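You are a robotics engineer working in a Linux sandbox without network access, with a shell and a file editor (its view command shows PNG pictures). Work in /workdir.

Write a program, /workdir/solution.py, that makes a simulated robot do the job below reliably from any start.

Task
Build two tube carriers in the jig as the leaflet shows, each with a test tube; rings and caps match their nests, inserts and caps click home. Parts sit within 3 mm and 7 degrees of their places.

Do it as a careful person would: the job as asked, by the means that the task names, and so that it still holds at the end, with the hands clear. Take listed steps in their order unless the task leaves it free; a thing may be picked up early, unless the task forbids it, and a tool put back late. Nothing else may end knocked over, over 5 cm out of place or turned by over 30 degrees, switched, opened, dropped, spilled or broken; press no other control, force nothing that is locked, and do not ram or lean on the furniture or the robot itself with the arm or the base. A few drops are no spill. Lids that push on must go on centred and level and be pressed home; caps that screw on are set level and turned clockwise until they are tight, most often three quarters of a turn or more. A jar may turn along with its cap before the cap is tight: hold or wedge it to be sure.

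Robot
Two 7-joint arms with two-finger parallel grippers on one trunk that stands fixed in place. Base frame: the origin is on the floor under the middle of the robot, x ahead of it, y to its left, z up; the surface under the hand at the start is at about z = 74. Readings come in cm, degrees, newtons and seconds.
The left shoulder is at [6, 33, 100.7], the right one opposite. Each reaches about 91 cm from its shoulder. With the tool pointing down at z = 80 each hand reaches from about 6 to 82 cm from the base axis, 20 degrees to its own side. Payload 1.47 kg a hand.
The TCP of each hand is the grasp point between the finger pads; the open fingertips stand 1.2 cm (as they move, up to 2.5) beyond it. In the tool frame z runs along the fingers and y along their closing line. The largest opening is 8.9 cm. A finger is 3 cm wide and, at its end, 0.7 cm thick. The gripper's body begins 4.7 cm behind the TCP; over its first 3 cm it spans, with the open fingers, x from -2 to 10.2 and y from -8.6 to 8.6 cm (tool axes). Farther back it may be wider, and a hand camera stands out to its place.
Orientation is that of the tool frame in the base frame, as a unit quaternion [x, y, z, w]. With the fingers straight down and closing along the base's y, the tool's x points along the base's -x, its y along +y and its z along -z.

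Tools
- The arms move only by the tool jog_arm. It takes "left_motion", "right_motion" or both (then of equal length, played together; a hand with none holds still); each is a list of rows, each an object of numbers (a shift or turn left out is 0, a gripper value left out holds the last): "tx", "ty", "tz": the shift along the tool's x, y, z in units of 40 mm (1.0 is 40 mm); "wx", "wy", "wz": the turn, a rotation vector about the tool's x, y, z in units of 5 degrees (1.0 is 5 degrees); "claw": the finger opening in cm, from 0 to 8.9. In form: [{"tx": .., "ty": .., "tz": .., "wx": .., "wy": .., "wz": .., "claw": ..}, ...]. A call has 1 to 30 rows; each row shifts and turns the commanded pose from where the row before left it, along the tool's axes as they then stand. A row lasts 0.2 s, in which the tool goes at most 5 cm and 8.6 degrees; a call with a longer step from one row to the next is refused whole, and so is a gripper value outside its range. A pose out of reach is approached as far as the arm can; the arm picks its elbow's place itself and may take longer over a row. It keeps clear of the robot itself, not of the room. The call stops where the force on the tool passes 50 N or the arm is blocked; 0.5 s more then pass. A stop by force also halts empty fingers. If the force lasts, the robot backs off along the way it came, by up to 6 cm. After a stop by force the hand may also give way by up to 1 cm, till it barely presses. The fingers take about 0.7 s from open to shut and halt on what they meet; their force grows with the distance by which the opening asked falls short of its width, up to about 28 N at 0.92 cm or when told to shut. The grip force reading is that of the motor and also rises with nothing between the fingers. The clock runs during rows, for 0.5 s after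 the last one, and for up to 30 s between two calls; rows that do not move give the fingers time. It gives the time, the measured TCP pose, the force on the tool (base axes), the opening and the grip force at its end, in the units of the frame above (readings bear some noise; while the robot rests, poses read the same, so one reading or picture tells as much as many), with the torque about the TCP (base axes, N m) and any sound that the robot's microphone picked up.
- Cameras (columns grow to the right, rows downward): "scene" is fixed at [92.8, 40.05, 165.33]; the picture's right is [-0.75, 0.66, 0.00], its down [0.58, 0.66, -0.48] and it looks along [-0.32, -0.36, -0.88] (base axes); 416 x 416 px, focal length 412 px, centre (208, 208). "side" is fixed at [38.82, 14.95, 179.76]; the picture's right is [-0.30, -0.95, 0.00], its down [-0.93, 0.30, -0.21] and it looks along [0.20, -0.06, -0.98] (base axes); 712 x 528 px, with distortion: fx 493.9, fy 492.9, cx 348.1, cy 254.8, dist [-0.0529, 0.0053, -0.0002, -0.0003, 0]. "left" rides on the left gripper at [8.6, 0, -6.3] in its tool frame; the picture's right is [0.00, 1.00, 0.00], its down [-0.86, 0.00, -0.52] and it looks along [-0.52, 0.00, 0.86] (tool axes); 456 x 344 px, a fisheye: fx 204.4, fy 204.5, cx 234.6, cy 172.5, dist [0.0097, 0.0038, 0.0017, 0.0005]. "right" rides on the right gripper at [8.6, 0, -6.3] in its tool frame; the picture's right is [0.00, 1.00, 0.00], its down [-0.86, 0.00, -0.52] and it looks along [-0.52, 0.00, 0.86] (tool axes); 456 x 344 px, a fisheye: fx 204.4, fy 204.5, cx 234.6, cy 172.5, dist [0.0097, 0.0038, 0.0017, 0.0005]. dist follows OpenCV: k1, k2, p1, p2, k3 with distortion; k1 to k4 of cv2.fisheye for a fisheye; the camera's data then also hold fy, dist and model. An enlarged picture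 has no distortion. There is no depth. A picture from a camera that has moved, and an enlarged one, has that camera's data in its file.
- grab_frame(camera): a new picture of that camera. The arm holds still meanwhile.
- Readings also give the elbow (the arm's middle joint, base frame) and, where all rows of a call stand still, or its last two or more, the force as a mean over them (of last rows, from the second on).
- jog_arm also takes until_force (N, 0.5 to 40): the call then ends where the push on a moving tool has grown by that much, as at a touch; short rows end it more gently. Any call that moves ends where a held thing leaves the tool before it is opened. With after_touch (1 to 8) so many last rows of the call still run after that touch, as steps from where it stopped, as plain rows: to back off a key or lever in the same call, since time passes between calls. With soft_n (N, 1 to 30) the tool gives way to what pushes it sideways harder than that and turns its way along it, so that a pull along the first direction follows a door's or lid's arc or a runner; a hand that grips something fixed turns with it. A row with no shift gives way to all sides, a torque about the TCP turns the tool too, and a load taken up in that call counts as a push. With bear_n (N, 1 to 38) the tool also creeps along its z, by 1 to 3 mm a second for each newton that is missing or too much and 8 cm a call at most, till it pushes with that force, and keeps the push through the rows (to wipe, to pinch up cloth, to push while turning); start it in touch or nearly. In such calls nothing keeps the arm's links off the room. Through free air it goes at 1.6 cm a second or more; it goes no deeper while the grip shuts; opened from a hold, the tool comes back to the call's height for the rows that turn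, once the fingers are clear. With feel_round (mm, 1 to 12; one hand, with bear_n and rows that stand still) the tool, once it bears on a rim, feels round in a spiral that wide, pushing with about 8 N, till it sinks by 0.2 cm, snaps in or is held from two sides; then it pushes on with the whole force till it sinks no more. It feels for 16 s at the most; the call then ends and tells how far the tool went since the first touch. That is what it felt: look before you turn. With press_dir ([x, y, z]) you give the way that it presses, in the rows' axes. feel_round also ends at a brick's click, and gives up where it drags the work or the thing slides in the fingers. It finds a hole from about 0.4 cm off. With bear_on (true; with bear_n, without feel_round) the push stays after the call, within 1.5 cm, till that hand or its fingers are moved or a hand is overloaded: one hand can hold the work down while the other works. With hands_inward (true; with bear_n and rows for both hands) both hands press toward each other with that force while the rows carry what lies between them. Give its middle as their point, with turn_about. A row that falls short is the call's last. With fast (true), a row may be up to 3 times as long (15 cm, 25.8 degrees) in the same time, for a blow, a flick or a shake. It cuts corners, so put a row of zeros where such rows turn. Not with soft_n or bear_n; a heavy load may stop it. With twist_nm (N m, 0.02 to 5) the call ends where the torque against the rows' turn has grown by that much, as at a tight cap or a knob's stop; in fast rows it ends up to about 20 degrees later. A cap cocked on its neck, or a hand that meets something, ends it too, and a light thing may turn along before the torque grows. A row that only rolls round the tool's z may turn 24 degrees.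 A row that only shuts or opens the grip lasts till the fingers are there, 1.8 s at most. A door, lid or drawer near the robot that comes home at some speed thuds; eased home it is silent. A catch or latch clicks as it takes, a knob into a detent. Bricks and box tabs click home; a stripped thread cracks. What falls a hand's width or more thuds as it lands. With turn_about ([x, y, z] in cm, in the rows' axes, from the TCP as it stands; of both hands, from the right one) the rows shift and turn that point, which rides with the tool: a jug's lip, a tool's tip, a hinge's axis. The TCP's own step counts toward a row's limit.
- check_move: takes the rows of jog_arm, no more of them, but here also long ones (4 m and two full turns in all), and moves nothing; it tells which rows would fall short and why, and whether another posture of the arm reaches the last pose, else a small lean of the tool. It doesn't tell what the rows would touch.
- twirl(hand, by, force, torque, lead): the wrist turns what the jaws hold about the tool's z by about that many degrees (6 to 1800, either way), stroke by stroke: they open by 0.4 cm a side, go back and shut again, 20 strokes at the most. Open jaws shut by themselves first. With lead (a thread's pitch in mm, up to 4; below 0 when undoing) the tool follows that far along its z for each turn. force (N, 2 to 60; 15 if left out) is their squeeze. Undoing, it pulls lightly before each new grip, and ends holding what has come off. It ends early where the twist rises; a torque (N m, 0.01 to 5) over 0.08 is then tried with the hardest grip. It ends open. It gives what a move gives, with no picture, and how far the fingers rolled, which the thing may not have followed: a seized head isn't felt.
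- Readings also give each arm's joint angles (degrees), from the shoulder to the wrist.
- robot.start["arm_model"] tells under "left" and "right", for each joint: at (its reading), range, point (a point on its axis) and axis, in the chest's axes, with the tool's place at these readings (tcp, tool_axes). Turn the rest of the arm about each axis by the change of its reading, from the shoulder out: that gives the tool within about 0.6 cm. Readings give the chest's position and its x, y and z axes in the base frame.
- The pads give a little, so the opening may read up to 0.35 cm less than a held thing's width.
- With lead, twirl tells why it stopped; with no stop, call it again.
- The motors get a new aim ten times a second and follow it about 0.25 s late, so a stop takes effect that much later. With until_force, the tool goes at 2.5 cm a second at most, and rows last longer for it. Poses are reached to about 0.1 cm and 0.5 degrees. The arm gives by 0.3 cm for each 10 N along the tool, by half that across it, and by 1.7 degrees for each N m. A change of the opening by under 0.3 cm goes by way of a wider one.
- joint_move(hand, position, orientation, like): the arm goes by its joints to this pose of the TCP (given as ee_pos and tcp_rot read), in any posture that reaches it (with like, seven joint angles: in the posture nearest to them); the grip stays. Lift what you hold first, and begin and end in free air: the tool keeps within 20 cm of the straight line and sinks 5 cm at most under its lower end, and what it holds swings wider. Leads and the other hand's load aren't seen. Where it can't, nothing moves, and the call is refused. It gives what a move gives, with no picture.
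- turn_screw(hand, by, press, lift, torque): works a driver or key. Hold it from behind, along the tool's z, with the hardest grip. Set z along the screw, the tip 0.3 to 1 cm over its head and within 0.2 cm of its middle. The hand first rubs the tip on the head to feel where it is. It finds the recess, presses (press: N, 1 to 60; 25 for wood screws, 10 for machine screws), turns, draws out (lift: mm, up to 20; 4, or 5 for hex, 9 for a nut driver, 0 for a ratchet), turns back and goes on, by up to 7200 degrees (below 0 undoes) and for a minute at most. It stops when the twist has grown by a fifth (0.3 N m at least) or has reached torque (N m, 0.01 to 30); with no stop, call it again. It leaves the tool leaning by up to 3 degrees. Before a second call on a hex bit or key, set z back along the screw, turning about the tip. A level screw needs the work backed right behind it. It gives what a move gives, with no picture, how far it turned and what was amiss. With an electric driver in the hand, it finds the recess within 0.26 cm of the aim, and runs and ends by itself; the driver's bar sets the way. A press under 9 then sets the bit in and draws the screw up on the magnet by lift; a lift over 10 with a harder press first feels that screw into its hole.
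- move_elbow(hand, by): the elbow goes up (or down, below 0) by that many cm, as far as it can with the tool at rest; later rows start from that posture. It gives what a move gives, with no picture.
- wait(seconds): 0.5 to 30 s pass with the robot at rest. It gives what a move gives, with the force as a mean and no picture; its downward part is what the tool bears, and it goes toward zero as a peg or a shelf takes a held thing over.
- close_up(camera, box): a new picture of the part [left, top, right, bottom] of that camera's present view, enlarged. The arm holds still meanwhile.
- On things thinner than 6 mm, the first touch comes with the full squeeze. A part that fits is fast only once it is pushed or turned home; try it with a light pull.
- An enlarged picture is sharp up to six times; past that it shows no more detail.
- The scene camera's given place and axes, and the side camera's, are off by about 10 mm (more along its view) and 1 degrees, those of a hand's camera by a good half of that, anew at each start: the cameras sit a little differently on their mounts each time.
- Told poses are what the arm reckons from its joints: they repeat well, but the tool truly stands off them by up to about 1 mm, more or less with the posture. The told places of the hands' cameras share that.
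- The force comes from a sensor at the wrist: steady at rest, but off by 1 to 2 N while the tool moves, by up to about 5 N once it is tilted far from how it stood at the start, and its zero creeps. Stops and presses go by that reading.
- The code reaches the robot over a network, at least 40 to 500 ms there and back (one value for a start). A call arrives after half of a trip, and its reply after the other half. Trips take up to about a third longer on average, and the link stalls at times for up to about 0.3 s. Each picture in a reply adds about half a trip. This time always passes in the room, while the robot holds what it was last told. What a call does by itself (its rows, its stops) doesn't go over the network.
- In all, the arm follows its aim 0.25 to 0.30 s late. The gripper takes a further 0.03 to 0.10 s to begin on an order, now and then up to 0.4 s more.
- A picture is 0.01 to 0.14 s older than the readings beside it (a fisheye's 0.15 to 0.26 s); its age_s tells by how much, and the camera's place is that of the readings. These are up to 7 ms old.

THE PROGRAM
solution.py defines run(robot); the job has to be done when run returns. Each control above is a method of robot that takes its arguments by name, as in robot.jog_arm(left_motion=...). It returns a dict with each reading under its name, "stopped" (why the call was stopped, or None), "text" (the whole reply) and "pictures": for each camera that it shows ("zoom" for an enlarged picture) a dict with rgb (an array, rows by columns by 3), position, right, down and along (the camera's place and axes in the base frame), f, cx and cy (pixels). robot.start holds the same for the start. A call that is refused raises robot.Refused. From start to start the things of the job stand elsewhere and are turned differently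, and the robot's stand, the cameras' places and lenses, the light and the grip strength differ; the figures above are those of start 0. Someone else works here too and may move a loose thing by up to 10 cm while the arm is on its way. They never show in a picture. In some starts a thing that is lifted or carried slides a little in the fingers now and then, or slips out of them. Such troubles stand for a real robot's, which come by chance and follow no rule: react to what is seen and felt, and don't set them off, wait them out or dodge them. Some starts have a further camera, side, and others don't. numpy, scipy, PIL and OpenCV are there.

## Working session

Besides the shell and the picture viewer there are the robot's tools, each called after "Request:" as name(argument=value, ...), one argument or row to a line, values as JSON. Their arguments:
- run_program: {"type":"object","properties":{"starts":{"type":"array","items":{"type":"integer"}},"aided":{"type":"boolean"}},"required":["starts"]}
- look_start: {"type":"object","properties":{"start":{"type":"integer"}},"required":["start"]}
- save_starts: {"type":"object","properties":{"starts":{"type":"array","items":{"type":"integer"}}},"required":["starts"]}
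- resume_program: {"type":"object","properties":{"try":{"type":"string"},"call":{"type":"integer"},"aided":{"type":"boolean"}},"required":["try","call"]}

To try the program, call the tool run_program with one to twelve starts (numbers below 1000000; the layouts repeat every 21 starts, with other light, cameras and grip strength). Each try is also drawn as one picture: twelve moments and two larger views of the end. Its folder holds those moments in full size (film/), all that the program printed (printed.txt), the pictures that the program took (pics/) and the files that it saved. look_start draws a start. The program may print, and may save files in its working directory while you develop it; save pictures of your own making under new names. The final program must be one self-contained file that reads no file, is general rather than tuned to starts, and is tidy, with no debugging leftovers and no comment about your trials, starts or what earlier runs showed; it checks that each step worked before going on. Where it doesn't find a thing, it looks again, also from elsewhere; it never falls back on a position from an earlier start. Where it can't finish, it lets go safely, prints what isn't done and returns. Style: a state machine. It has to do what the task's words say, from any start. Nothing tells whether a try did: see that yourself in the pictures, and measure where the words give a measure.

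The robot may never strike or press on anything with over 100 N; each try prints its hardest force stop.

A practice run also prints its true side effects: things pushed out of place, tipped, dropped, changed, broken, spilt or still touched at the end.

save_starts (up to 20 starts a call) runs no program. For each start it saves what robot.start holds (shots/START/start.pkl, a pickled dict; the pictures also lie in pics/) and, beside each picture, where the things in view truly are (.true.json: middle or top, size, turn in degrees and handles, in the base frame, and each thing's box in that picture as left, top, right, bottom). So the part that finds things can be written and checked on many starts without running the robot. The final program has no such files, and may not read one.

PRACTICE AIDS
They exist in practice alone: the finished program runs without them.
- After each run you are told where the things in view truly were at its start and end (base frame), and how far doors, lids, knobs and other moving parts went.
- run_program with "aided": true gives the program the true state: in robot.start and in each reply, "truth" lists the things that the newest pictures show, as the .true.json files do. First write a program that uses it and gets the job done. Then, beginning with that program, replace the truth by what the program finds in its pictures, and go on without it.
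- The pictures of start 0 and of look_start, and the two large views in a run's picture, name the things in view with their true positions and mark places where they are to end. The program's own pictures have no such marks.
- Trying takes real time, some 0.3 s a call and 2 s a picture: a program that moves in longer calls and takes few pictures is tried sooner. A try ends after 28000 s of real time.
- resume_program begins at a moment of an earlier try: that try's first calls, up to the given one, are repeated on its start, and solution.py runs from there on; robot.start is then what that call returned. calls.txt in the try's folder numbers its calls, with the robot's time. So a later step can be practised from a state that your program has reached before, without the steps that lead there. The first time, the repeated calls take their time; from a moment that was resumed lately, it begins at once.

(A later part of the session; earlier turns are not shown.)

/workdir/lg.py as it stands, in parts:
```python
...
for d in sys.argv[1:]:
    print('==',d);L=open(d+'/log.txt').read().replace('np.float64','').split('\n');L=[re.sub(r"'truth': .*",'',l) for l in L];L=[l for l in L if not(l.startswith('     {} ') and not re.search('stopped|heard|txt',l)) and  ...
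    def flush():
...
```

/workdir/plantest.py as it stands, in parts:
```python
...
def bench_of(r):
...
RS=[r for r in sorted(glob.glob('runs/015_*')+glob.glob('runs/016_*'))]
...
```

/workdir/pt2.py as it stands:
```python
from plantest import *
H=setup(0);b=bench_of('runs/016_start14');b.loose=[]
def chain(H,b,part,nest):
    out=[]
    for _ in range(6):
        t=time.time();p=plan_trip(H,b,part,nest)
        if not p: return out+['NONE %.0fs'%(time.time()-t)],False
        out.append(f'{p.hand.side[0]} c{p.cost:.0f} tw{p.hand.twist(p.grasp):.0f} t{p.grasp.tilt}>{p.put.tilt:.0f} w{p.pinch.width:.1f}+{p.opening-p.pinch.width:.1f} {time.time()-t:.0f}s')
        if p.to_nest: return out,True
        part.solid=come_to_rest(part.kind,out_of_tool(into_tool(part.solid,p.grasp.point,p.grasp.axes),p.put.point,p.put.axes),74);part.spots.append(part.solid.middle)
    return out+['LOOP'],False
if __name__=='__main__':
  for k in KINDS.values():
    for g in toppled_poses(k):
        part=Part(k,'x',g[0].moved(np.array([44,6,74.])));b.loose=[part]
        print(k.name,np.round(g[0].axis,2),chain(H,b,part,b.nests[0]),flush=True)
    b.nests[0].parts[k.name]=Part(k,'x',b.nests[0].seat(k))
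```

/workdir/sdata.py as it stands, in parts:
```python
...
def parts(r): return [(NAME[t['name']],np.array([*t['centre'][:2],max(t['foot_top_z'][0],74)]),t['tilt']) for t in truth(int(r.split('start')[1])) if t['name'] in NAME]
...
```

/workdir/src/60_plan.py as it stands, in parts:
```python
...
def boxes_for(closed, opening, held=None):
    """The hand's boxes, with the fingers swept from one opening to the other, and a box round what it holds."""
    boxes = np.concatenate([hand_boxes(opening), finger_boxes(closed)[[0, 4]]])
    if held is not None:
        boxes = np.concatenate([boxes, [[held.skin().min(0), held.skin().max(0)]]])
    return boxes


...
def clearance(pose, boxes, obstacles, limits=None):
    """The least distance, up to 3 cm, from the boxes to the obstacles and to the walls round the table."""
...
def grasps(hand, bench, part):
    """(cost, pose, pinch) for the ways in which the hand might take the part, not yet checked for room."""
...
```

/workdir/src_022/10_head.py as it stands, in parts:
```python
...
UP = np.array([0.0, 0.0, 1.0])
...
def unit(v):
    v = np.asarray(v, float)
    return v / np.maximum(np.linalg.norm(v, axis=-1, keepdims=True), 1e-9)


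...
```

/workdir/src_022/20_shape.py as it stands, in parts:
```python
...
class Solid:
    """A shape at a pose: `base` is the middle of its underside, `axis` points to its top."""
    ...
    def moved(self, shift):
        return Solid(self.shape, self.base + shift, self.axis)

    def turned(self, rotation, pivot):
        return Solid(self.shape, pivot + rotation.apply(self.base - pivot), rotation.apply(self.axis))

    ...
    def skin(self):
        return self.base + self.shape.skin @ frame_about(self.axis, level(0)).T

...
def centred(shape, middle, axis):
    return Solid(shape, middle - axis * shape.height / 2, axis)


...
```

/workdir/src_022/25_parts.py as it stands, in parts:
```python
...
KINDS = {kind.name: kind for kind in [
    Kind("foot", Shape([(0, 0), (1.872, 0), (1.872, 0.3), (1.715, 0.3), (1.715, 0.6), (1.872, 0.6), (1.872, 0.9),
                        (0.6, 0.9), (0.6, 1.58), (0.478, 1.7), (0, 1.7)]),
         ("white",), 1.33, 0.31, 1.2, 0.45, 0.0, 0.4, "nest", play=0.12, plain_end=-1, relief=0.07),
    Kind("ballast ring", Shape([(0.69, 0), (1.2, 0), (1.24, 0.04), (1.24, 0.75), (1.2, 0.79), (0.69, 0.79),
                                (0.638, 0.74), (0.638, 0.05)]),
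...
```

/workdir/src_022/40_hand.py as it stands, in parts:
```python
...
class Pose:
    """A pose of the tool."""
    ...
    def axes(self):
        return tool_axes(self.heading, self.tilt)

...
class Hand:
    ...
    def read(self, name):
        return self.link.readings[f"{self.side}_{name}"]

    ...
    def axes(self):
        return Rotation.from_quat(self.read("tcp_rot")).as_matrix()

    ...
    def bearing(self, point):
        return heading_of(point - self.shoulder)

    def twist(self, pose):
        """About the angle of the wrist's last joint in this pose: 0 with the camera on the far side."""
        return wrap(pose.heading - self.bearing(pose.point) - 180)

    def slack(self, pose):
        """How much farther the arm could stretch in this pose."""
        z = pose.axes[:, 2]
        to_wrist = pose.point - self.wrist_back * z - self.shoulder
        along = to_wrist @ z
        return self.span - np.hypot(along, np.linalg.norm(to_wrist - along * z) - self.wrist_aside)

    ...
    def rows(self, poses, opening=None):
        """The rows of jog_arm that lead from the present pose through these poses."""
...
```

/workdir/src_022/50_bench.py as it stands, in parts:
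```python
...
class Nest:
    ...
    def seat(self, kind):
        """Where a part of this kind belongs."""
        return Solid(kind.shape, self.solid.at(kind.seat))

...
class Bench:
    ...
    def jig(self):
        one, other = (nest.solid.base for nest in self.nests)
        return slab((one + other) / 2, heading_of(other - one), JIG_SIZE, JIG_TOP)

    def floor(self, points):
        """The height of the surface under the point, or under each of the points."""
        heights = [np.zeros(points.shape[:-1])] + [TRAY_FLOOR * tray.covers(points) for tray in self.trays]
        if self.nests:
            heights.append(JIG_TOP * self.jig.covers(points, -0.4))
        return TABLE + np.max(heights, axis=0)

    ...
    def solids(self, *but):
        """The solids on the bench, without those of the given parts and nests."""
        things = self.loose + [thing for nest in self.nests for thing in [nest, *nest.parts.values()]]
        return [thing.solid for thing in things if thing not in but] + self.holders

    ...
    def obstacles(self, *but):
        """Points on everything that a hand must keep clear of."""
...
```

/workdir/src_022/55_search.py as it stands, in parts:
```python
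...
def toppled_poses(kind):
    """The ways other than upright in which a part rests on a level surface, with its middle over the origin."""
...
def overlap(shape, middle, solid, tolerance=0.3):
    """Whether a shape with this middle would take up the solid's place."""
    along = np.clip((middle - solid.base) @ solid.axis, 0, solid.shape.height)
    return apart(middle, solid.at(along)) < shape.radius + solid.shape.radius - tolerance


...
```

View /workdir/runs/023_start8/film.png

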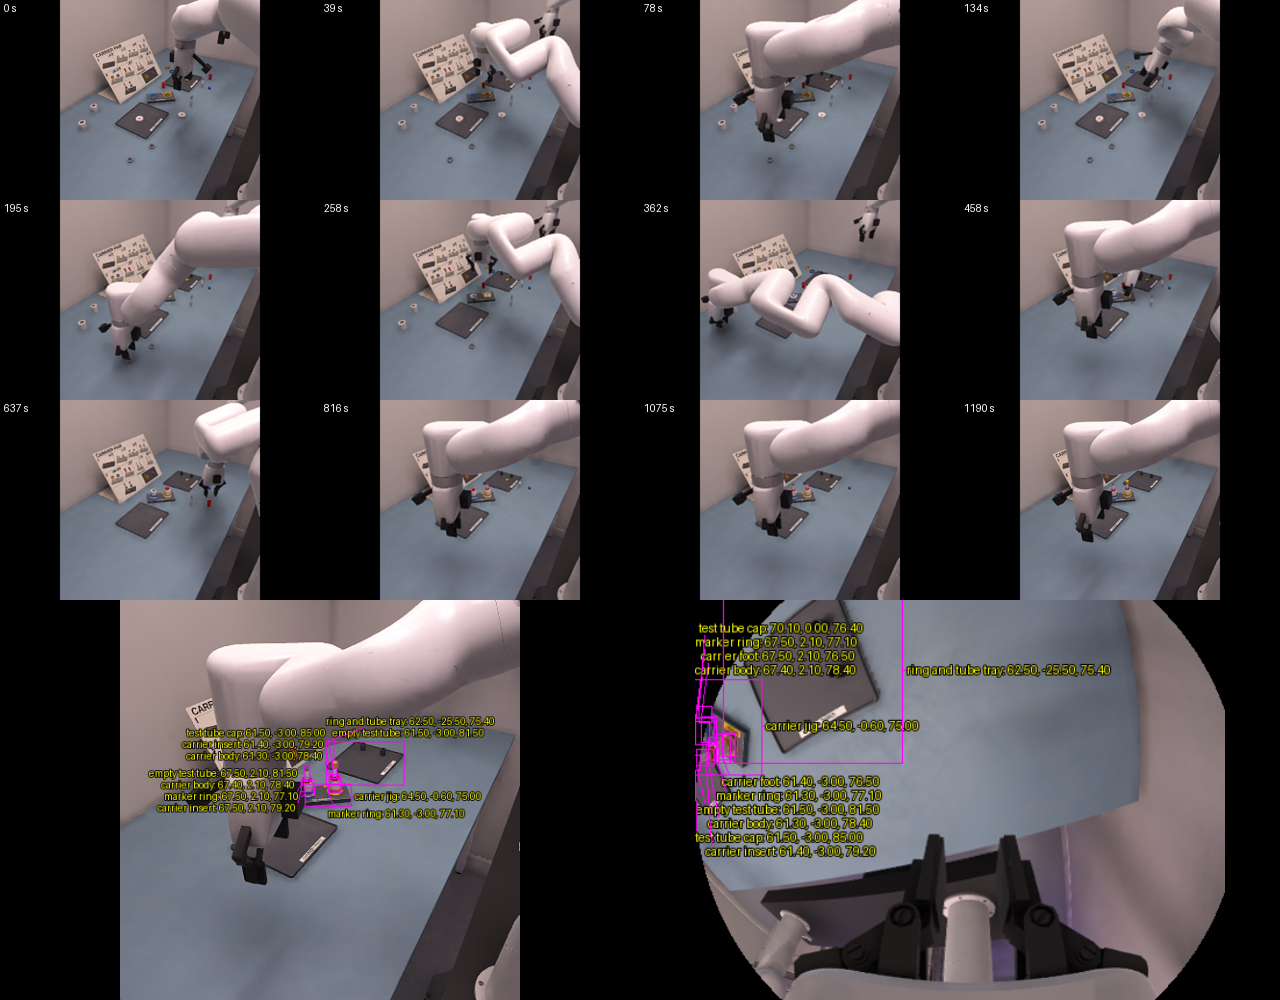

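```bash
cd /workdir && cat > pt6.py <<'EOF'
from pt2 import *
def staged(r,i):
    b=bench_of(r);K=list(KINDS.values())
    for kk in K[:i]:
        for nest in b.nests:
            p=[p for p in b.loose if p.kind is kk][0];b.loose.remove(p);p.solid=nest.seat(kk);nest.parts[kk.name]=p
    return b,[p for p in b.loose if p.kind is K[i]][0]
if __name__=='__main__':
    b,part=staged('runs/023_start8',6)
    part.solid=centred(part.kind.shape,np.array([70.2,0,76.5]),unit([-.96,-.27,0]))
    print([n.solid.base for n in b.nests],chain(H,b,part,b.nests[1]))
    obst=b.obstacles(part);rows=[]
    for h in H:
        for cost,pose,pinch in grasps(h,b,part):
            g=clearance(pose,boxes_for(pinch.width,pinch.width+.55),obst,b.limits)
            rows.append((h.side,round(float(cost),1),round(h.twist(pose)),pose.tilt,round(float(pinch.width),1),pinch.square,round(float(g),2),round(float(h.slack(pose)),1)))
    for r in sorted(rows,key=lambda r:-r[6])[:8]: print(r)
    for h in H: print(h.side,h.slack(Pose(np.array([70.2,0,78.4]),h.bearing(np.array([70.2,0,78.4]))+180,0)))
EOF
python3 pt6.py
cat > pt7.py <<'EOF'
# parts resting on the jig, in any stable pose
from pt6 import *
from scipy.spatial import cKDTree
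rng=np.random.default_rng(int(sys.argv[1]));n=0;lens=Counter();t0=time.time()
while n<int(sys.argv[2]):
    r=RS[rng.integers(len(RS))];i=int(rng.choice(eval(sys.argv[3])));b,part=staged(r,i);k=part.kind
    G=[[Solid(k.shape,np.zeros(3))]]+toppled_poses(k)
    if k.name=='tube': G=G[2:]
    g=G[rng.integers(len(G))];s=g[0].turned(Rotation.from_rotvec(rng.uniform(0,7)*UP),g[0].middle)
    c=b.jig.origin;pos=c+b.jig.axes@[rng.uniform(-10.5,10.5),rng.uniform(-7,7),0];pos[2]=b.floor(pos)
    s=s.moved(pos);O=b.obstacles(part);O=O[O[:,2]>pos[2]+.05]
    if cKDTree(O[:,:2]).query(s.skin()[:,:2])[0].min()<.1 or any(overlap(k.shape,s.middle,o) for o in b.solids(part)): continue
    part.solid=s;o,ok=chain(H,b,part,b.nests[rng.integers(2)]);n+=1;lens[k.name,ok]+=1
    if not ok: print(r[-7:],k.name,np.round(s.middle,1),np.round(s.axis,2),'jig',np.round((s.middle-c)@b.jig.axes,1),o[:2],flush=True)
print(n,sorted(lens.items()),time.time()-t0)
EOF
(python3 pt7.py 1 100 '[6]' > /tmp/a.txt &  python3 pt7.py 2 100 '[0,1,2,3,4,5]' > /tmp/b.txt; wait); cut -c1-220 /tmp/a.txt /tmp/b.txt
```

```text
[array([61.31, -3.01, 75.7 ]), array([67.53,  2.02, 75.7 ])] (['NONE 5s'], False)
('left', 4.5, 43, 0, 1.7, True, 0.0, 0.3)
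('left', 2.1, 43, 0, 1.7, True, 0.0, 0.8)
('left', 2.8, 44, 0, 1.7, True, 0.0, 1.1)
('left', 1.0, 43, -8, 1.7, True, 0.0, 3.0)
('left', 1.2, 43, -8, 1.7, True, 0.0, 3.3)
('left', 1.2, 43, -8, 1.7, True, 0.0, 2.6)
('left', 1.8, 43, -16, 1.7, True, 0.0, 5.2)
('left', 2.0, 43, -16, 1.7, True, 0.0, 5.6)
left 0.25966058758388044
right 0.24753492417917755
Still running in the background as job /tmp/bash_jobs.1000/d0f7ac8e082e (pid 9944).
```

```bash
cd /workdir; cut -c1-220 /tmp/a.txt /tmp/b.txt; ps aux | grep pt7 | head
```

```text
start13 cap [57.2 -8.6 76.5] [0.96 0.27 0.  ] jig [ 0.6 -0.6  2.5] ['NONE 11s']
_start7 cap [ 63.3 -12.7  74.8] [0.49 0.87 0.  ] jig [-0.4  5.5  0.8] ['NONE 10s']
_start5 cap [71.6 -7.9 74.8] [-0.63 -0.78  0.  ] jig [9.9 3.8 0.8] ['NONE 2s']
start48 cap [59.3 -3.  76.5] [-0.95 -0.31  0.  ] jig [ 0.5 -0.3  2.5] ['NONE 10s']
start48 cap [59.4 -2.2 76.5] [-0.96  0.28  0.  ] jig [-0.3 -0.4  2.5] ['NONE 15s']
_start5 cap [73.3 -4.9 74.8] [ 0.4  -0.92  0.  ] jig [6.9 5.5 0.8] ['NONE 4s']
start18 ballast ring [ 64.  -11.9  75.2] [-0.36  0.93  0.  ] jig [8.9 1.4 1.2] ['NONE 4s']
start15 ballast ring [ 53.2 -11.5  75.2] [ 0.37 -0.93  0.  ] jig [-0.5  5.2  1.2] ['NONE 5s']
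100 [(('ballast ring', False), 2), (('ballast ring', True), 28), (('body', True), 15), (('foot', True), 6), (('insert', True), 26), (('marker ring', True), 12), (('tube', True), 11)] 316.8761215209961
agent    10269  0.0  0.0   4320  2652 ?        S    08:26   0:00 grep pt7
```

```bash
cd /workdir && kill -INT 9953; sleep 3; cat /tmp/bash_jobs.1000/d0f7ac8e082e/stderr | tail -20; ps aux | grep pt7 | head -3; cat /tmp/a.txt | wc -l; ls -la --time-style=full-iso /tmp/a.txt
```

```text
agent    10290  0.0  0.0   4320  2696 ?        S    08:26   0:00 grep pt7
6
-rw-r--r-- 1 agent agent 487 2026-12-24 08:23:53.949187158 +0000 /tmp/a.txt
```

```bash
cd /workdir && cut -c1-220 /tmp/a.txt
```

```text
start13 cap [57.2 -8.6 76.5] [0.96 0.27 0.  ] jig [ 0.6 -0.6  2.5] ['NONE 11s']
_start7 cap [ 63.3 -12.7  74.8] [0.49 0.87 0.  ] jig [-0.4  5.5  0.8] ['NONE 10s']
_start5 cap [71.6 -7.9 74.8] [-0.63 -0.78  0.  ] jig [9.9 3.8 0.8] ['NONE 2s']
start48 cap [59.3 -3.  76.5] [-0.95 -0.31  0.  ] jig [ 0.5 -0.3  2.5] ['NONE 10s']
start48 cap [59.4 -2.2 76.5] [-0.96  0.28  0.  ] jig [-0.3 -0.4  2.5] ['NONE 15s']
_start5 cap [73.3 -4.9 74.8] [ 0.4  -0.92  0.  ] jig [6.9 5.5 0.8] ['NONE 4s']
_start4 cap [55.7 -2.6 76.5] [0.6 0.8 0. ] jig [-0.4 -2.   2.5] ['NONE 13s']
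start17 cap [72.8 -2.7 74.8] [-0.33  0.95  0.  ] jig [3.5 6.  0.8] ['NONE 4s']
100 [(('cap', False), 8), (('cap', True), 92)] 1428.5477187633514
```

```bash
cd /workdir && grep -h -B4 -A4 '^PRESS>' runs/0{19,20,21,22,23}_*/log.txt | sed "s/'truth': .*//" | cut -c1-150 | head -70; grep -c '^PRESS>' runs/0{19,20,21,22,23}_*/log.txt | grep -v ':0'; grep -c '^STRAIGHTEN>' runs/0{19,20,21,22,23}_*/log.txt | grep -v ':0'
```

```text
SEAT>CHECK t767 cpu0 j3 12  
CHECK>PRESS t767 cpu0 j3 12 o049 q0.84 v1.0 d[0.12,0.04,-0.02] a0.2 
     {'until_force': 9} err [4.0,26.36,10.77] F [0.7,-0.8,1.7] w 0.0 TOUCH10 {'heard': 'snap'}
     {} err [3.81,26.26,12.66] F [0.8,-0.8,-0.2] w 2.7  
PRESS>CHECK t778 cpu0 j3 8  
CHECK>CHOOSE t778 cpu0 j3 8 o050 q0.82 v1.0 d[0.18,0.04,-0.01] a0.2 
CHOOSE>INSPECT t778 cpu3 j3 8 blue cap blue right w1.7 cost 3.8 at [72.8,-8.5,74.0] ax [-0.0,0.0,1.0] tw 69 tilt 0 op 1.5 put tw -69 tilt -0 nest True
INSPECT>GRASP t786 cpu0 j3 1 o051 q0.78 v1.0 d[0.1,-0.08,0.01] a0.0 
   flip cap q0.57 ratio 0.71 [-0.372, None] TRUE [72.7,-8.7,74.8] tilt 0 yaw 156.0
--
SEAT>CHECK
CHECK>PRESS t639 cpu0 j3 12 o037 q0.89 v0.8 d[-0.1,0.1,0.23] a0.1 
     {'until_force': 9} err [8.6,21.84,3.48] F [0.1,-0.3,1.0] w 1.06 TOUCH10 {'heard': 'snap'}
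     {} err [8.6,21.77,5.43] F [-0.1,-0.3,0.0] w 3.69  
PRESS>CHECK t649 cpu0 j3 12  
CHECK>CHOOSE t649 cpu0 j3 12 o038 q0.88 v0.8 d[-0.15,0.06,0.12] a0.1 
CHOOSE>INSPECT t649 cpu0 j3 12 red insert blue right w2.6 cost 0.4 at [69.7,-37.8,74.4] ax [0.0,0.0,1.0] tw 0 tilt 0 op 1.5 put tw -0 tilt -0 nest Tru
INSPECT>GRASP t653 cpu0 j3 3 o039 q0.66 v1.0 d[0.09,0.04,0.03] a0.0 
   flip insert q0.30 ratio 0.40 [None, None] TRUE [69.6,-37.8,76.2] tilt 0 yaw 138.0
--
SEAT>CHECK t759 cpu0 j3 11  
CHECK>PRESS t759 cpu0 j3 11 o048 q0.86 v1.0 d[-0.26,-0.36,-0.02] a5.9 
     {'until_force': 9} err [13.34,-12.49,11.33] F [0.5,0.7,2.6] w 0.0 TOUCH10 
     {} err [13.23,-12.52,13.17] F [0.3,0.6,-0.2] w 2.66  
PRESS>CHECK t770 cpu0 j3 11  
CHECK>PRESS t770 cpu0 j3 11 o049 q0.81 v1.0 d[-0.2,-0.42,-0.01] a5.9 
     {'until_force': 13} err [13.43,-12.39,11.27] F [1.2,0.6,12.4] w 0.0  {'heard': 'snap'}
     {} err [13.18,-12.51,12.13] F [0.1,0.6,-0.2] w 2.66  
PRESS>CHECK t781 cpu0 j3 11  
CHECK>STRAIGHTEN t781 cpu0 j3 11 o050 q0.84 v1.0 d[-0.18,-0.44,-0.0] a6.2 
     {'until_force': 4} err [14.5,-11.91,10.09] F [0.3,0.8,0.2] w 2.66  
     {} err [14.5,-11.91,10.11] F [0.4,1.0,0.5] w 1.66  
     {} err [14.54,-12.45,10.08] F [0.1,0.4,0.0] w 2.66  
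--
SEAT>CHECK t591 cpu0 j3 15  
CHECK>PRESS t591 cpu0 j3 15 o041 q0.82 v1.0 d[0.14,-0.0,-0.02] a0.3 
     {'until_force': 9} err [-25.31,22.52,11.07] F [0.4,-0.2,1.8] w 0.0 TOUCH9 {'heard': 'snap'}
     {} err [-25.48,22.47,13.03] F [-0.3,-0.3,-0.1] w 2.68  
PRESS>CHECK t601 cpu0 j3 16  
CHECK>CHOOSE t601 cpu0 j3 16 o042 q0.76 v1.0 d[0.13,-0.03,-0.01] a0.6 
CHOOSE>INSPECT t601 cpu2 j3 16 yellow cap yellow right w1.7 cost 3.9 at [65.2,-37.3,74.0] ax [0.0,-0.0,1.0] tw -79 tilt 0 op 1.5 put tw -0 tilt -0 nes
INSPECT>GRASP t608 cpu0 j3 -9 o043 q0.85 v1.0 d[-0.07,0.13,0.01] a0.0 
   flip cap q0.56 ratio 0.62 [-0.766, None] 
--
SEAT>CHECK
CHECK>PRESS t573 cpu0 j3 68 o048 q0.92 v1.0 d[-0.1,-0.03,0.16] a0.5 
     {'until_force': 9} err [13.45,27.54,11.13] F [1.0,0.1,1.8] w 0.0 TOUCH9 {'heard': 'snap'}
     {} err [13.39,27.42,13.09] F [0.7,-0.6,0.0] w 2.68  
PRESS>CHECK t582 cpu0 j3 36  
CHECK>CHOOSE t582 cpu0 j3 36 o049 q0.81 v1.0 d[0.04,-0.03,0.05] a0.8 
CHOOSE>REVIEW t582 cpu0 j3 36  
REVIEW>CHOOSE t594 cpu1 j3 17 o050 q0.78 v0.6 d[-0.12,0.14,0.01] a0.2 | q0.76 v0.6 d[-0.12,0.15,0.02] a0.3 | q0.72 v0.8 d[-0.16,0.02,-0.08] a0.3 | q0.
CHOOSE>FINISH t594 cpu0 j3 17  
--
SEAT>CHECK
CHECK>PRESS t1034 cpu0 j3 25 o066 q0.86 v0.8 d[0.01,-0.03,0.26] a0.8 
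     {'until_force': 9} err [13.61,15.73,3.78] F [0.3,0.6,0.8] w 1.08 TOUCH10 {'heard': 'snap'}
     {} err [13.56,15.81,5.74] F [-0.1,0.4,0.0] w 3.59  
PRESS>CHECK t1043 cpu0 j3 26  
CHECK>CHOOSE t1043 cpu0 j3 26 o067 q0.87 v0.8 d[-0.05,-0.06,0.11] a0.6 
CHOOSE>INSPECT t1043 cpu0 j3 26 red insert blue right w2.6 cost 0.0 at [43.2,-41.1,74.0] ax [0.0,-0.0,1.0] tw -0 tilt 0 op 1.5 put tw 0 tilt -0 nest T
INSPECT>GRASP t1049 cpu0 j3 6 o068 q0.64 v1.0 d[-0.23,0.22,0.02] a0.0 
   flip insert q0.35 [None, None] TRUE [43.3,-41.3,75.8] tilt 0 yaw -175.0
--
SEAT>CHECK t794 cpu0 j3 14  
CHECK>PRESS t794 cpu0 j3 14 o059 q0.93 v1.0 d[0.09,-0.09,-0.03] a0.7 
     {'until_force': 9} err [-0.65,0.2,1.19] F [-0.1,2.1,1.4] w 0.0 TOUCH9 
     {} err [-0.82,0.12,3.09] F [0.0,1.7,-0.8] w 2.68  
PRESS>CHECK t803 cpu0 j3 15  
CHECK>PRESS t803 cpu0 j3 15 o060 q0.90 v1.0 d[0.0,-0.1,0.04] a0.5 
runs/019_start0/log.txt:1
runs/019_start14/log.txt:1
runs/019_start5/log.txt:2
runs/020_start25/log.txt:1
runs/021_start1/log.txt:1
runs/021_start13/log.txt:1
runs/023_start4/log.txt:2
runs/023_start5/log.txt:1
runs/023_start7/log.txt:1
runs/019_start5/log.txt:2
runs/023_start9/log.txt:1
```

```bash
cd /workdir && cat > lint.py <<'EOF'
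import ast,re,glob,collections
src=''.join(open(f).read() for f in sorted(glob.glob('src/*.py')));t=ast.parse(src)
words=collections.Counter(re.findall(r'[A-Za-z_]\w*',src))
for n in ast.walk(t):
    names=[]
    if isinstance(n,(ast.FunctionDef,ast.ClassDef)): names=[n.name]
    elif isinstance(n,(ast.Import,ast.ImportFrom)): names=[a.asname or a.name for a in n.names]
    elif isinstance(n,ast.Name) and isinstance(n.ctx,ast.Store): names=[n.id]
    elif isinstance(n,ast.Attribute) and isinstance(n.ctx,ast.Store): names=[n.attr]
    for x in names:
        if words[x]<2 and not x.startswith('_'): print('once',x,n.lineno)
for f in ast.walk(t):
    if isinstance(f,ast.FunctionDef):
        st={n.id for n in ast.walk(f) if isinstance(n,ast.Name) and isinstance(n.ctx,ast.Store)}|{a.arg for a in f.args.args}
        ld={n.id for n in ast.walk(f) if isinstance(n,ast.Name) and isinstance(n.ctx,ast.Load)}
        for x in st-ld-{'_','self'}: print('unused',f.name,x)
at={n.attr for n in ast.walk(t) if isinstance(n,ast.Attribute) and isinstance(n.ctx,ast.Load)}
print('attrs never read',{n.attr for n in ast.walk(t) if isinstance(n,ast.Attribute) and isinstance(n.ctx,ast.Store)}-at)
L=src.split('\n');print(len(L),'lines; over 120:',sum(len(l)>120 for l in L),'max',max(map(len,L)))
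EOF
python3 lint.py; awk 'length>120 {print FILENAME":"FNR": "$0}' src/*.py | sed 's/src\///' | cut -c1-175
```

```text
once survey 1706
once look_round 1827
once choose 1837
once inspect 1863
once carry 1920
once set_down 1955
once align 1968
once check 2023
once press 2040
once straighten 2051
once review 2062
once finish 2081
attrs never read set()
2103 lines; over 120: 43 max 142
20_shape.py:188:     return Block(np.array([*middle[:2], TABLE]), frame_about(UP, level(heading)), np.array([*-half, 0]), np.array([*half, height]))
25_parts.py:64:          ("yellow", "blue"), 0.85, 0.55, 1.68, 0.8, 8.45, 1.1, "tube", clicks=True, sways=True, plain_end=1, relief=0.4),
30_view.py:205:         pull = np.column_stack([((view.project(points + 0.01 * e) - pixels) * normals).sum(1) / 0.01 for e in np.eye(3)])
30_view.py:216:         solid = Solid(solid.shape, middle + axes @ step[:3] + rotation.apply(solid.base - middle), rotation.apply(solid.axis))
40_hand.py:76:             rows = {f"{side}_motion": (rows + [{}] * count)[first:min(first + 30, count)] for side, rows in motions.items()}
40_hand.py:195:             self.link.note(self.link.robot.joint_move(hand=self.side, position=pose.point.tolist(), like=joints.tolist(),
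40_hand.py:246:         return [Block(self.point, self.axes, low - margin, high + margin) for low, high in finger_boxes(self.opening + 0.1)]
50_bench.py:127:         return self.on_table(point) and not (self.leaflet and self.leaflet.hides((point - UP)[None], point + 40 * UP)[0])
55_search.py:31:     unlike = abs(np.transpose(view.tints(around)) - own) > [0.06 + 0.4 * abs(own[0] - 0.1), 0.15, 0.08 + 2 * abs(own[0] - 0.22)]
55_search.py:95:     """How much pinker and lighter than its surroundings the round end of a clear solid looks, or None if it is hidden."""
55_search.py:100:     inside, outside = (np.mean([view.tints(view.project(points + share * solid.shape.radius * across)) for share in shares], axis=0)
55_search.py:127:     """A measure for comparing unlike poses: one that accounts for more edges counts for more, and so does standing upright."""
55_search.py:132:     """(score, solid) for poses near the place that match the picture, best first. A clear part is matched by its label."""
55_search.py:171:         rests = height > -slack - 0.3 and (height < slack or props.query(skin, distance_upper_bound=slack)[0].min() < slack)
55_search.py:186:     fits = [fitted(one) for _, solid in matches[:24] for one in wholes(kind, refine(view, solid, spread, known, widths=WIDE).solid)]
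55_search.py:190:     rivals = [fitted(guess) for other in lookalikes(view, best.solid) for _, guess in slide(view, other, 2.0, cell=0.05)]
55_search.py:219:     fits = [locate(view, solid.moved(depth * ray), colour, 0.4, [0.15, 0.15, 0.5, 5, 5, 5], blockers, frame_about(ray, UP))
55_search.py:249:     outward, _, upward = min((poses[0].axis for poses in toppled_poses(kind)), key=lambda other: abs(angle_between(other, UP) - lean))
55_search.py:266:     """Fits of the shape, upright or in one of the poses, best first. Places that the known solids take up are left out."""
55_search.py:300:     solid = Solid(solid.shape, says @ [fit.solid.base for fit in fits] / says.sum(), unit(says @ [fit.solid.axis for fit in fits]))
55_search.py:316:     return upright and np.hypot(*off[:2]) < (0.6 if kind.sways else 0.42) and -0.23 < off[2] < (0.8 if kind.clicks else 0.3)
55_search.py:334:     return [Nest(colour, Solid(NEST, np.array([*fit.solid.base[:2], TABLE + JIG_TOP]))) for colour, fit in zip(colours, best)]
55_search.py:339:     pairs = [[judge(views, Solid(HOLDER, tray.origin + tray.axes @ [way * x, way * y, TRAY_FLOOR]), "black") for x, y in HOLDER_PLACES]
55_search.py:350:         spread = np.linalg.inv(view.axes.T @ fit.information @ view.axes) + 0.025 ** 2 * np.eye(3) + np.outer(seen, seen) * 0.006 ** 2
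60_plan.py:60:     for farther, lean in sorted(itertools.product(range(0, 16, 2), range(-24, 48, 8)), key=lambda c: 3 * c[0] + abs(c[1])):
60_plan.py:63:         if hand.reaches(pose) and lowest(pose, boxes) > TABLE + 9.3 and clearance(pose, boxes, obstacles, bench.limits) > 2:
60_plan.py:177:     boxes, obstacles, best = boxes_for(hand.opening, hand.opening, held), bench.obstacles(), (np.inf, put.moved(lift * UP))
60_plan.py:248:         ends = [end for end in destinations(part, nest, spot, pose, pinch) if cost + end[0] < bound and -64 < end[2] < 36]
70_builder.py:82:             hand.take_posture(hand.rest, min(postures, key=lambda joints: max(hand.strain(joints, [hand.rest, *goals]), 70)))
70_builder.py:111:             self.link.play({hand.side: hand.rows(hand.route(hand.pose, goal), 8.9) for hand, goal in zip(self.hands, goals)})
70_builder.py:128:             poses = [viewpoint(hand, self.bench, self.bench.jig.origin + JIG_TOP * UP, *view) for view in CALIBRATION_VIEWS]
70_builder.py:135:                     fits = [locate(view, nest.solid, nest.colour, reach, [0.5, 0.5, 0.8, 1, 1, 0], depths=depths) for nest in nests]
70_builder.py:150:         wanted = Counter((name, KINDS[name].colour_for(nest.colour)) for name in SEARCH_ORDER for nest in self.bench.nests)
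70_builder.py:161:         """Adopts the missing parts that the views clearly show upright, and lists (quality, name, colour, place) for the doubtful ones."""
70_builder.py:183:         if self.missing()[name, colour] and not any(overlap(solid.shape, solid.middle, part.solid, 1.0) for part in self.bench.loose):
70_builder.py:192:         for _, name, colour, place in sorted(doubts, key=lambda doubt: 0.15 * earlier_looks(doubt[1], doubt[3]) - doubt[0]):
70_builder.py:194:             if self.missing()[name, colour] and budget[name, colour] < 4 and not taken and not earlier_looks(name, place, first):
70_builder.py:195:                 solid = self.examine(KINDS[name], colour, place, (0, -60, 60, 110, -110)[earlier_looks(name, place) % 5])
70_builder.py:202:         """The pose of a part near the place, if a look from one side finds it and one from another side bears that out."""
70_builder.py:247:         neighbours = [(other, None) for other in bench.loose if any(0 < apart(other.solid.middle, part.solid.middle) < 7 for part, _ in jobs)]
70_builder.py:318:             goal = hover_pose(self.hand, self.bench, self.held, put, self.nest.guide(self.kind).solid, self.kind.entry + 1.2)
70_builder.py:329:         """Plans anew where to put the held part: in its nest, if that is asked and can be done, or else on the table."""
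70_builder.py:333:         options += [(spot, other, None) for other in (tilt, tilt + kind.tipping, tilt - kind.tipping, hand.pose.tilt, 0)]
```

```bash
cd /workdir && grep -B14 -A8 -m1 '^PRESS>' runs/023_start4/log.txt | sed "s/'truth': .*//" | cut -c1-190; echo; grep -h -A1 '^CHECK>PRESS' runs/0*/log.txt | grep until_force | sed "s/'truth': .*//; s/err \[[^]]*\]//" | cut -c1-120
```

```text
INSPECT>GRASP t776 cpu0 j3 17 o057 q0.97 v1.0 d[0.06,0.12,0.01] a0.6 
   flip cap q0.57 [0.363, None] TRUE [57.2,-7.5,85.0] tilt 7 yaw 107.0
     {'until_force': 6} err [-0.01,-0.01,-0.04] F [0.1,1.7,-0.3] w 3.16  
     {} err [-0.0,0.0,-0.0] F [0.3,1.7,-0.1] w 1.68  {'heard': 'snap'}
GRASP>CARRY t781 cpu0 j3 16  
CARRY>ALIGN t784 cpu0 j3 14  
ALIGN>SEAT t784 cpu0 j3 14 o058 q0.87 v0.8 d[0.01,0.04,0.04] a0.8 | q0.44 v0.8 d[0.28,-0.12,-0.0] a0.9 
     {'until_force': 10} rel [0.33,-0.01,1.49] F [-0.2,2.0,-0.5] w 1.68  
     {'until_force': 7} rel [0.18,0.04,0.06] F [-0.9,2.1,1.1] w 1.68 TOUCH12 
     {} rel [0.33,0.03,-0.05] F [-0.1,1.5,-0.4] w 2.68  
SEAT>CHECK t794 cpu0 j3 14  
CHECK>PRESS t794 cpu0 j3 14 o059 q0.93 v1.0 d[0.09,-0.09,-0.03] a0.7 
     {'until_force': 9} err [-0.65,0.2,1.19] F [-0.1,2.1,1.4] w 0.0 TOUCH9 
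     {} err [-0.82,0.12,3.09] F [0.0,1.7,-0.8] w 2.68  
PRESS>CHECK t803 cpu0 j3 15  
CHECK>PRESS t803 cpu0 j3 15 o060 q0.90 v1.0 d[0.0,-0.1,0.04] a0.5 
     {'until_force': 13} err [-0.45,0.19,1.22] F [0.2,1.9,1.2] w 0.0 TOUCH10 
     {} err [-0.46,0.21,3.09] F [0.2,1.9,-0.6] w 2.68  
PRESS>CHECK t813 cpu0 j3 14  
CHECK>CHOOSE t813 cpu0 j3 14 o061 q0.89 v1.0 d[-0.07,-0.08,0.03] a0.5 
CHOOSE>INSPECT t813 cpu3 j3 14 yellow cap yellow right w1.7 cost 6.4 at [65.0,-36.9,74.0] ax [-0.0,-0.0,1.0] tw -89 tilt 0 op 1.5 put tw 0 tilt -0 nest True 
INSPECT>GRASP t822 cpu0 j3 -11 o062 q0.93 v1.0 d[-0.34,-0.05,0.03] a0.0 
   flip cap q0.60 [-0.653, None] TRUE [65.1,-37.4,74.8] tilt 0 yaw -41.0

     {'until_force': 9}  F [0.7,-0.8,1.7] w 0.0 TOUCH10 {'heard': 'snap'}
     {'until_force': 9}  F [0.1,-0.3,1.0] w 1.06 TOUCH10 {'heard': 'snap'}
     {'until_force': 9}  F [0.5,0.7,2.6] w 0.0 TOUCH10 
     {'until_force': 13}  F [1.2,0.6,12.4] w 0.0  {'heard': 'snap'}
     {'until_force': 9}  F [0.4,-0.2,1.8] w 0.0 TOUCH9 {'heard': 'snap'}
     {'until_force': 9}  F [1.0,0.1,1.8] w 0.0 TOUCH9 {'heard': 'snap'}
     {'until_force': 9}  F [0.3,0.6,0.8] w 1.08 TOUCH10 {'heard': 'snap'}
     {'until_force': 9}  F [-0.1,2.1,1.4] w 0.0 TOUCH9 
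     {'until_force': 13}  F [0.2,1.9,1.2] w 0.0 TOUCH10 
     {'until_force': 9}  F [0.2,-0.1,0.2] w 1.08 TOUCH9 {'heard': 'snap'}
```

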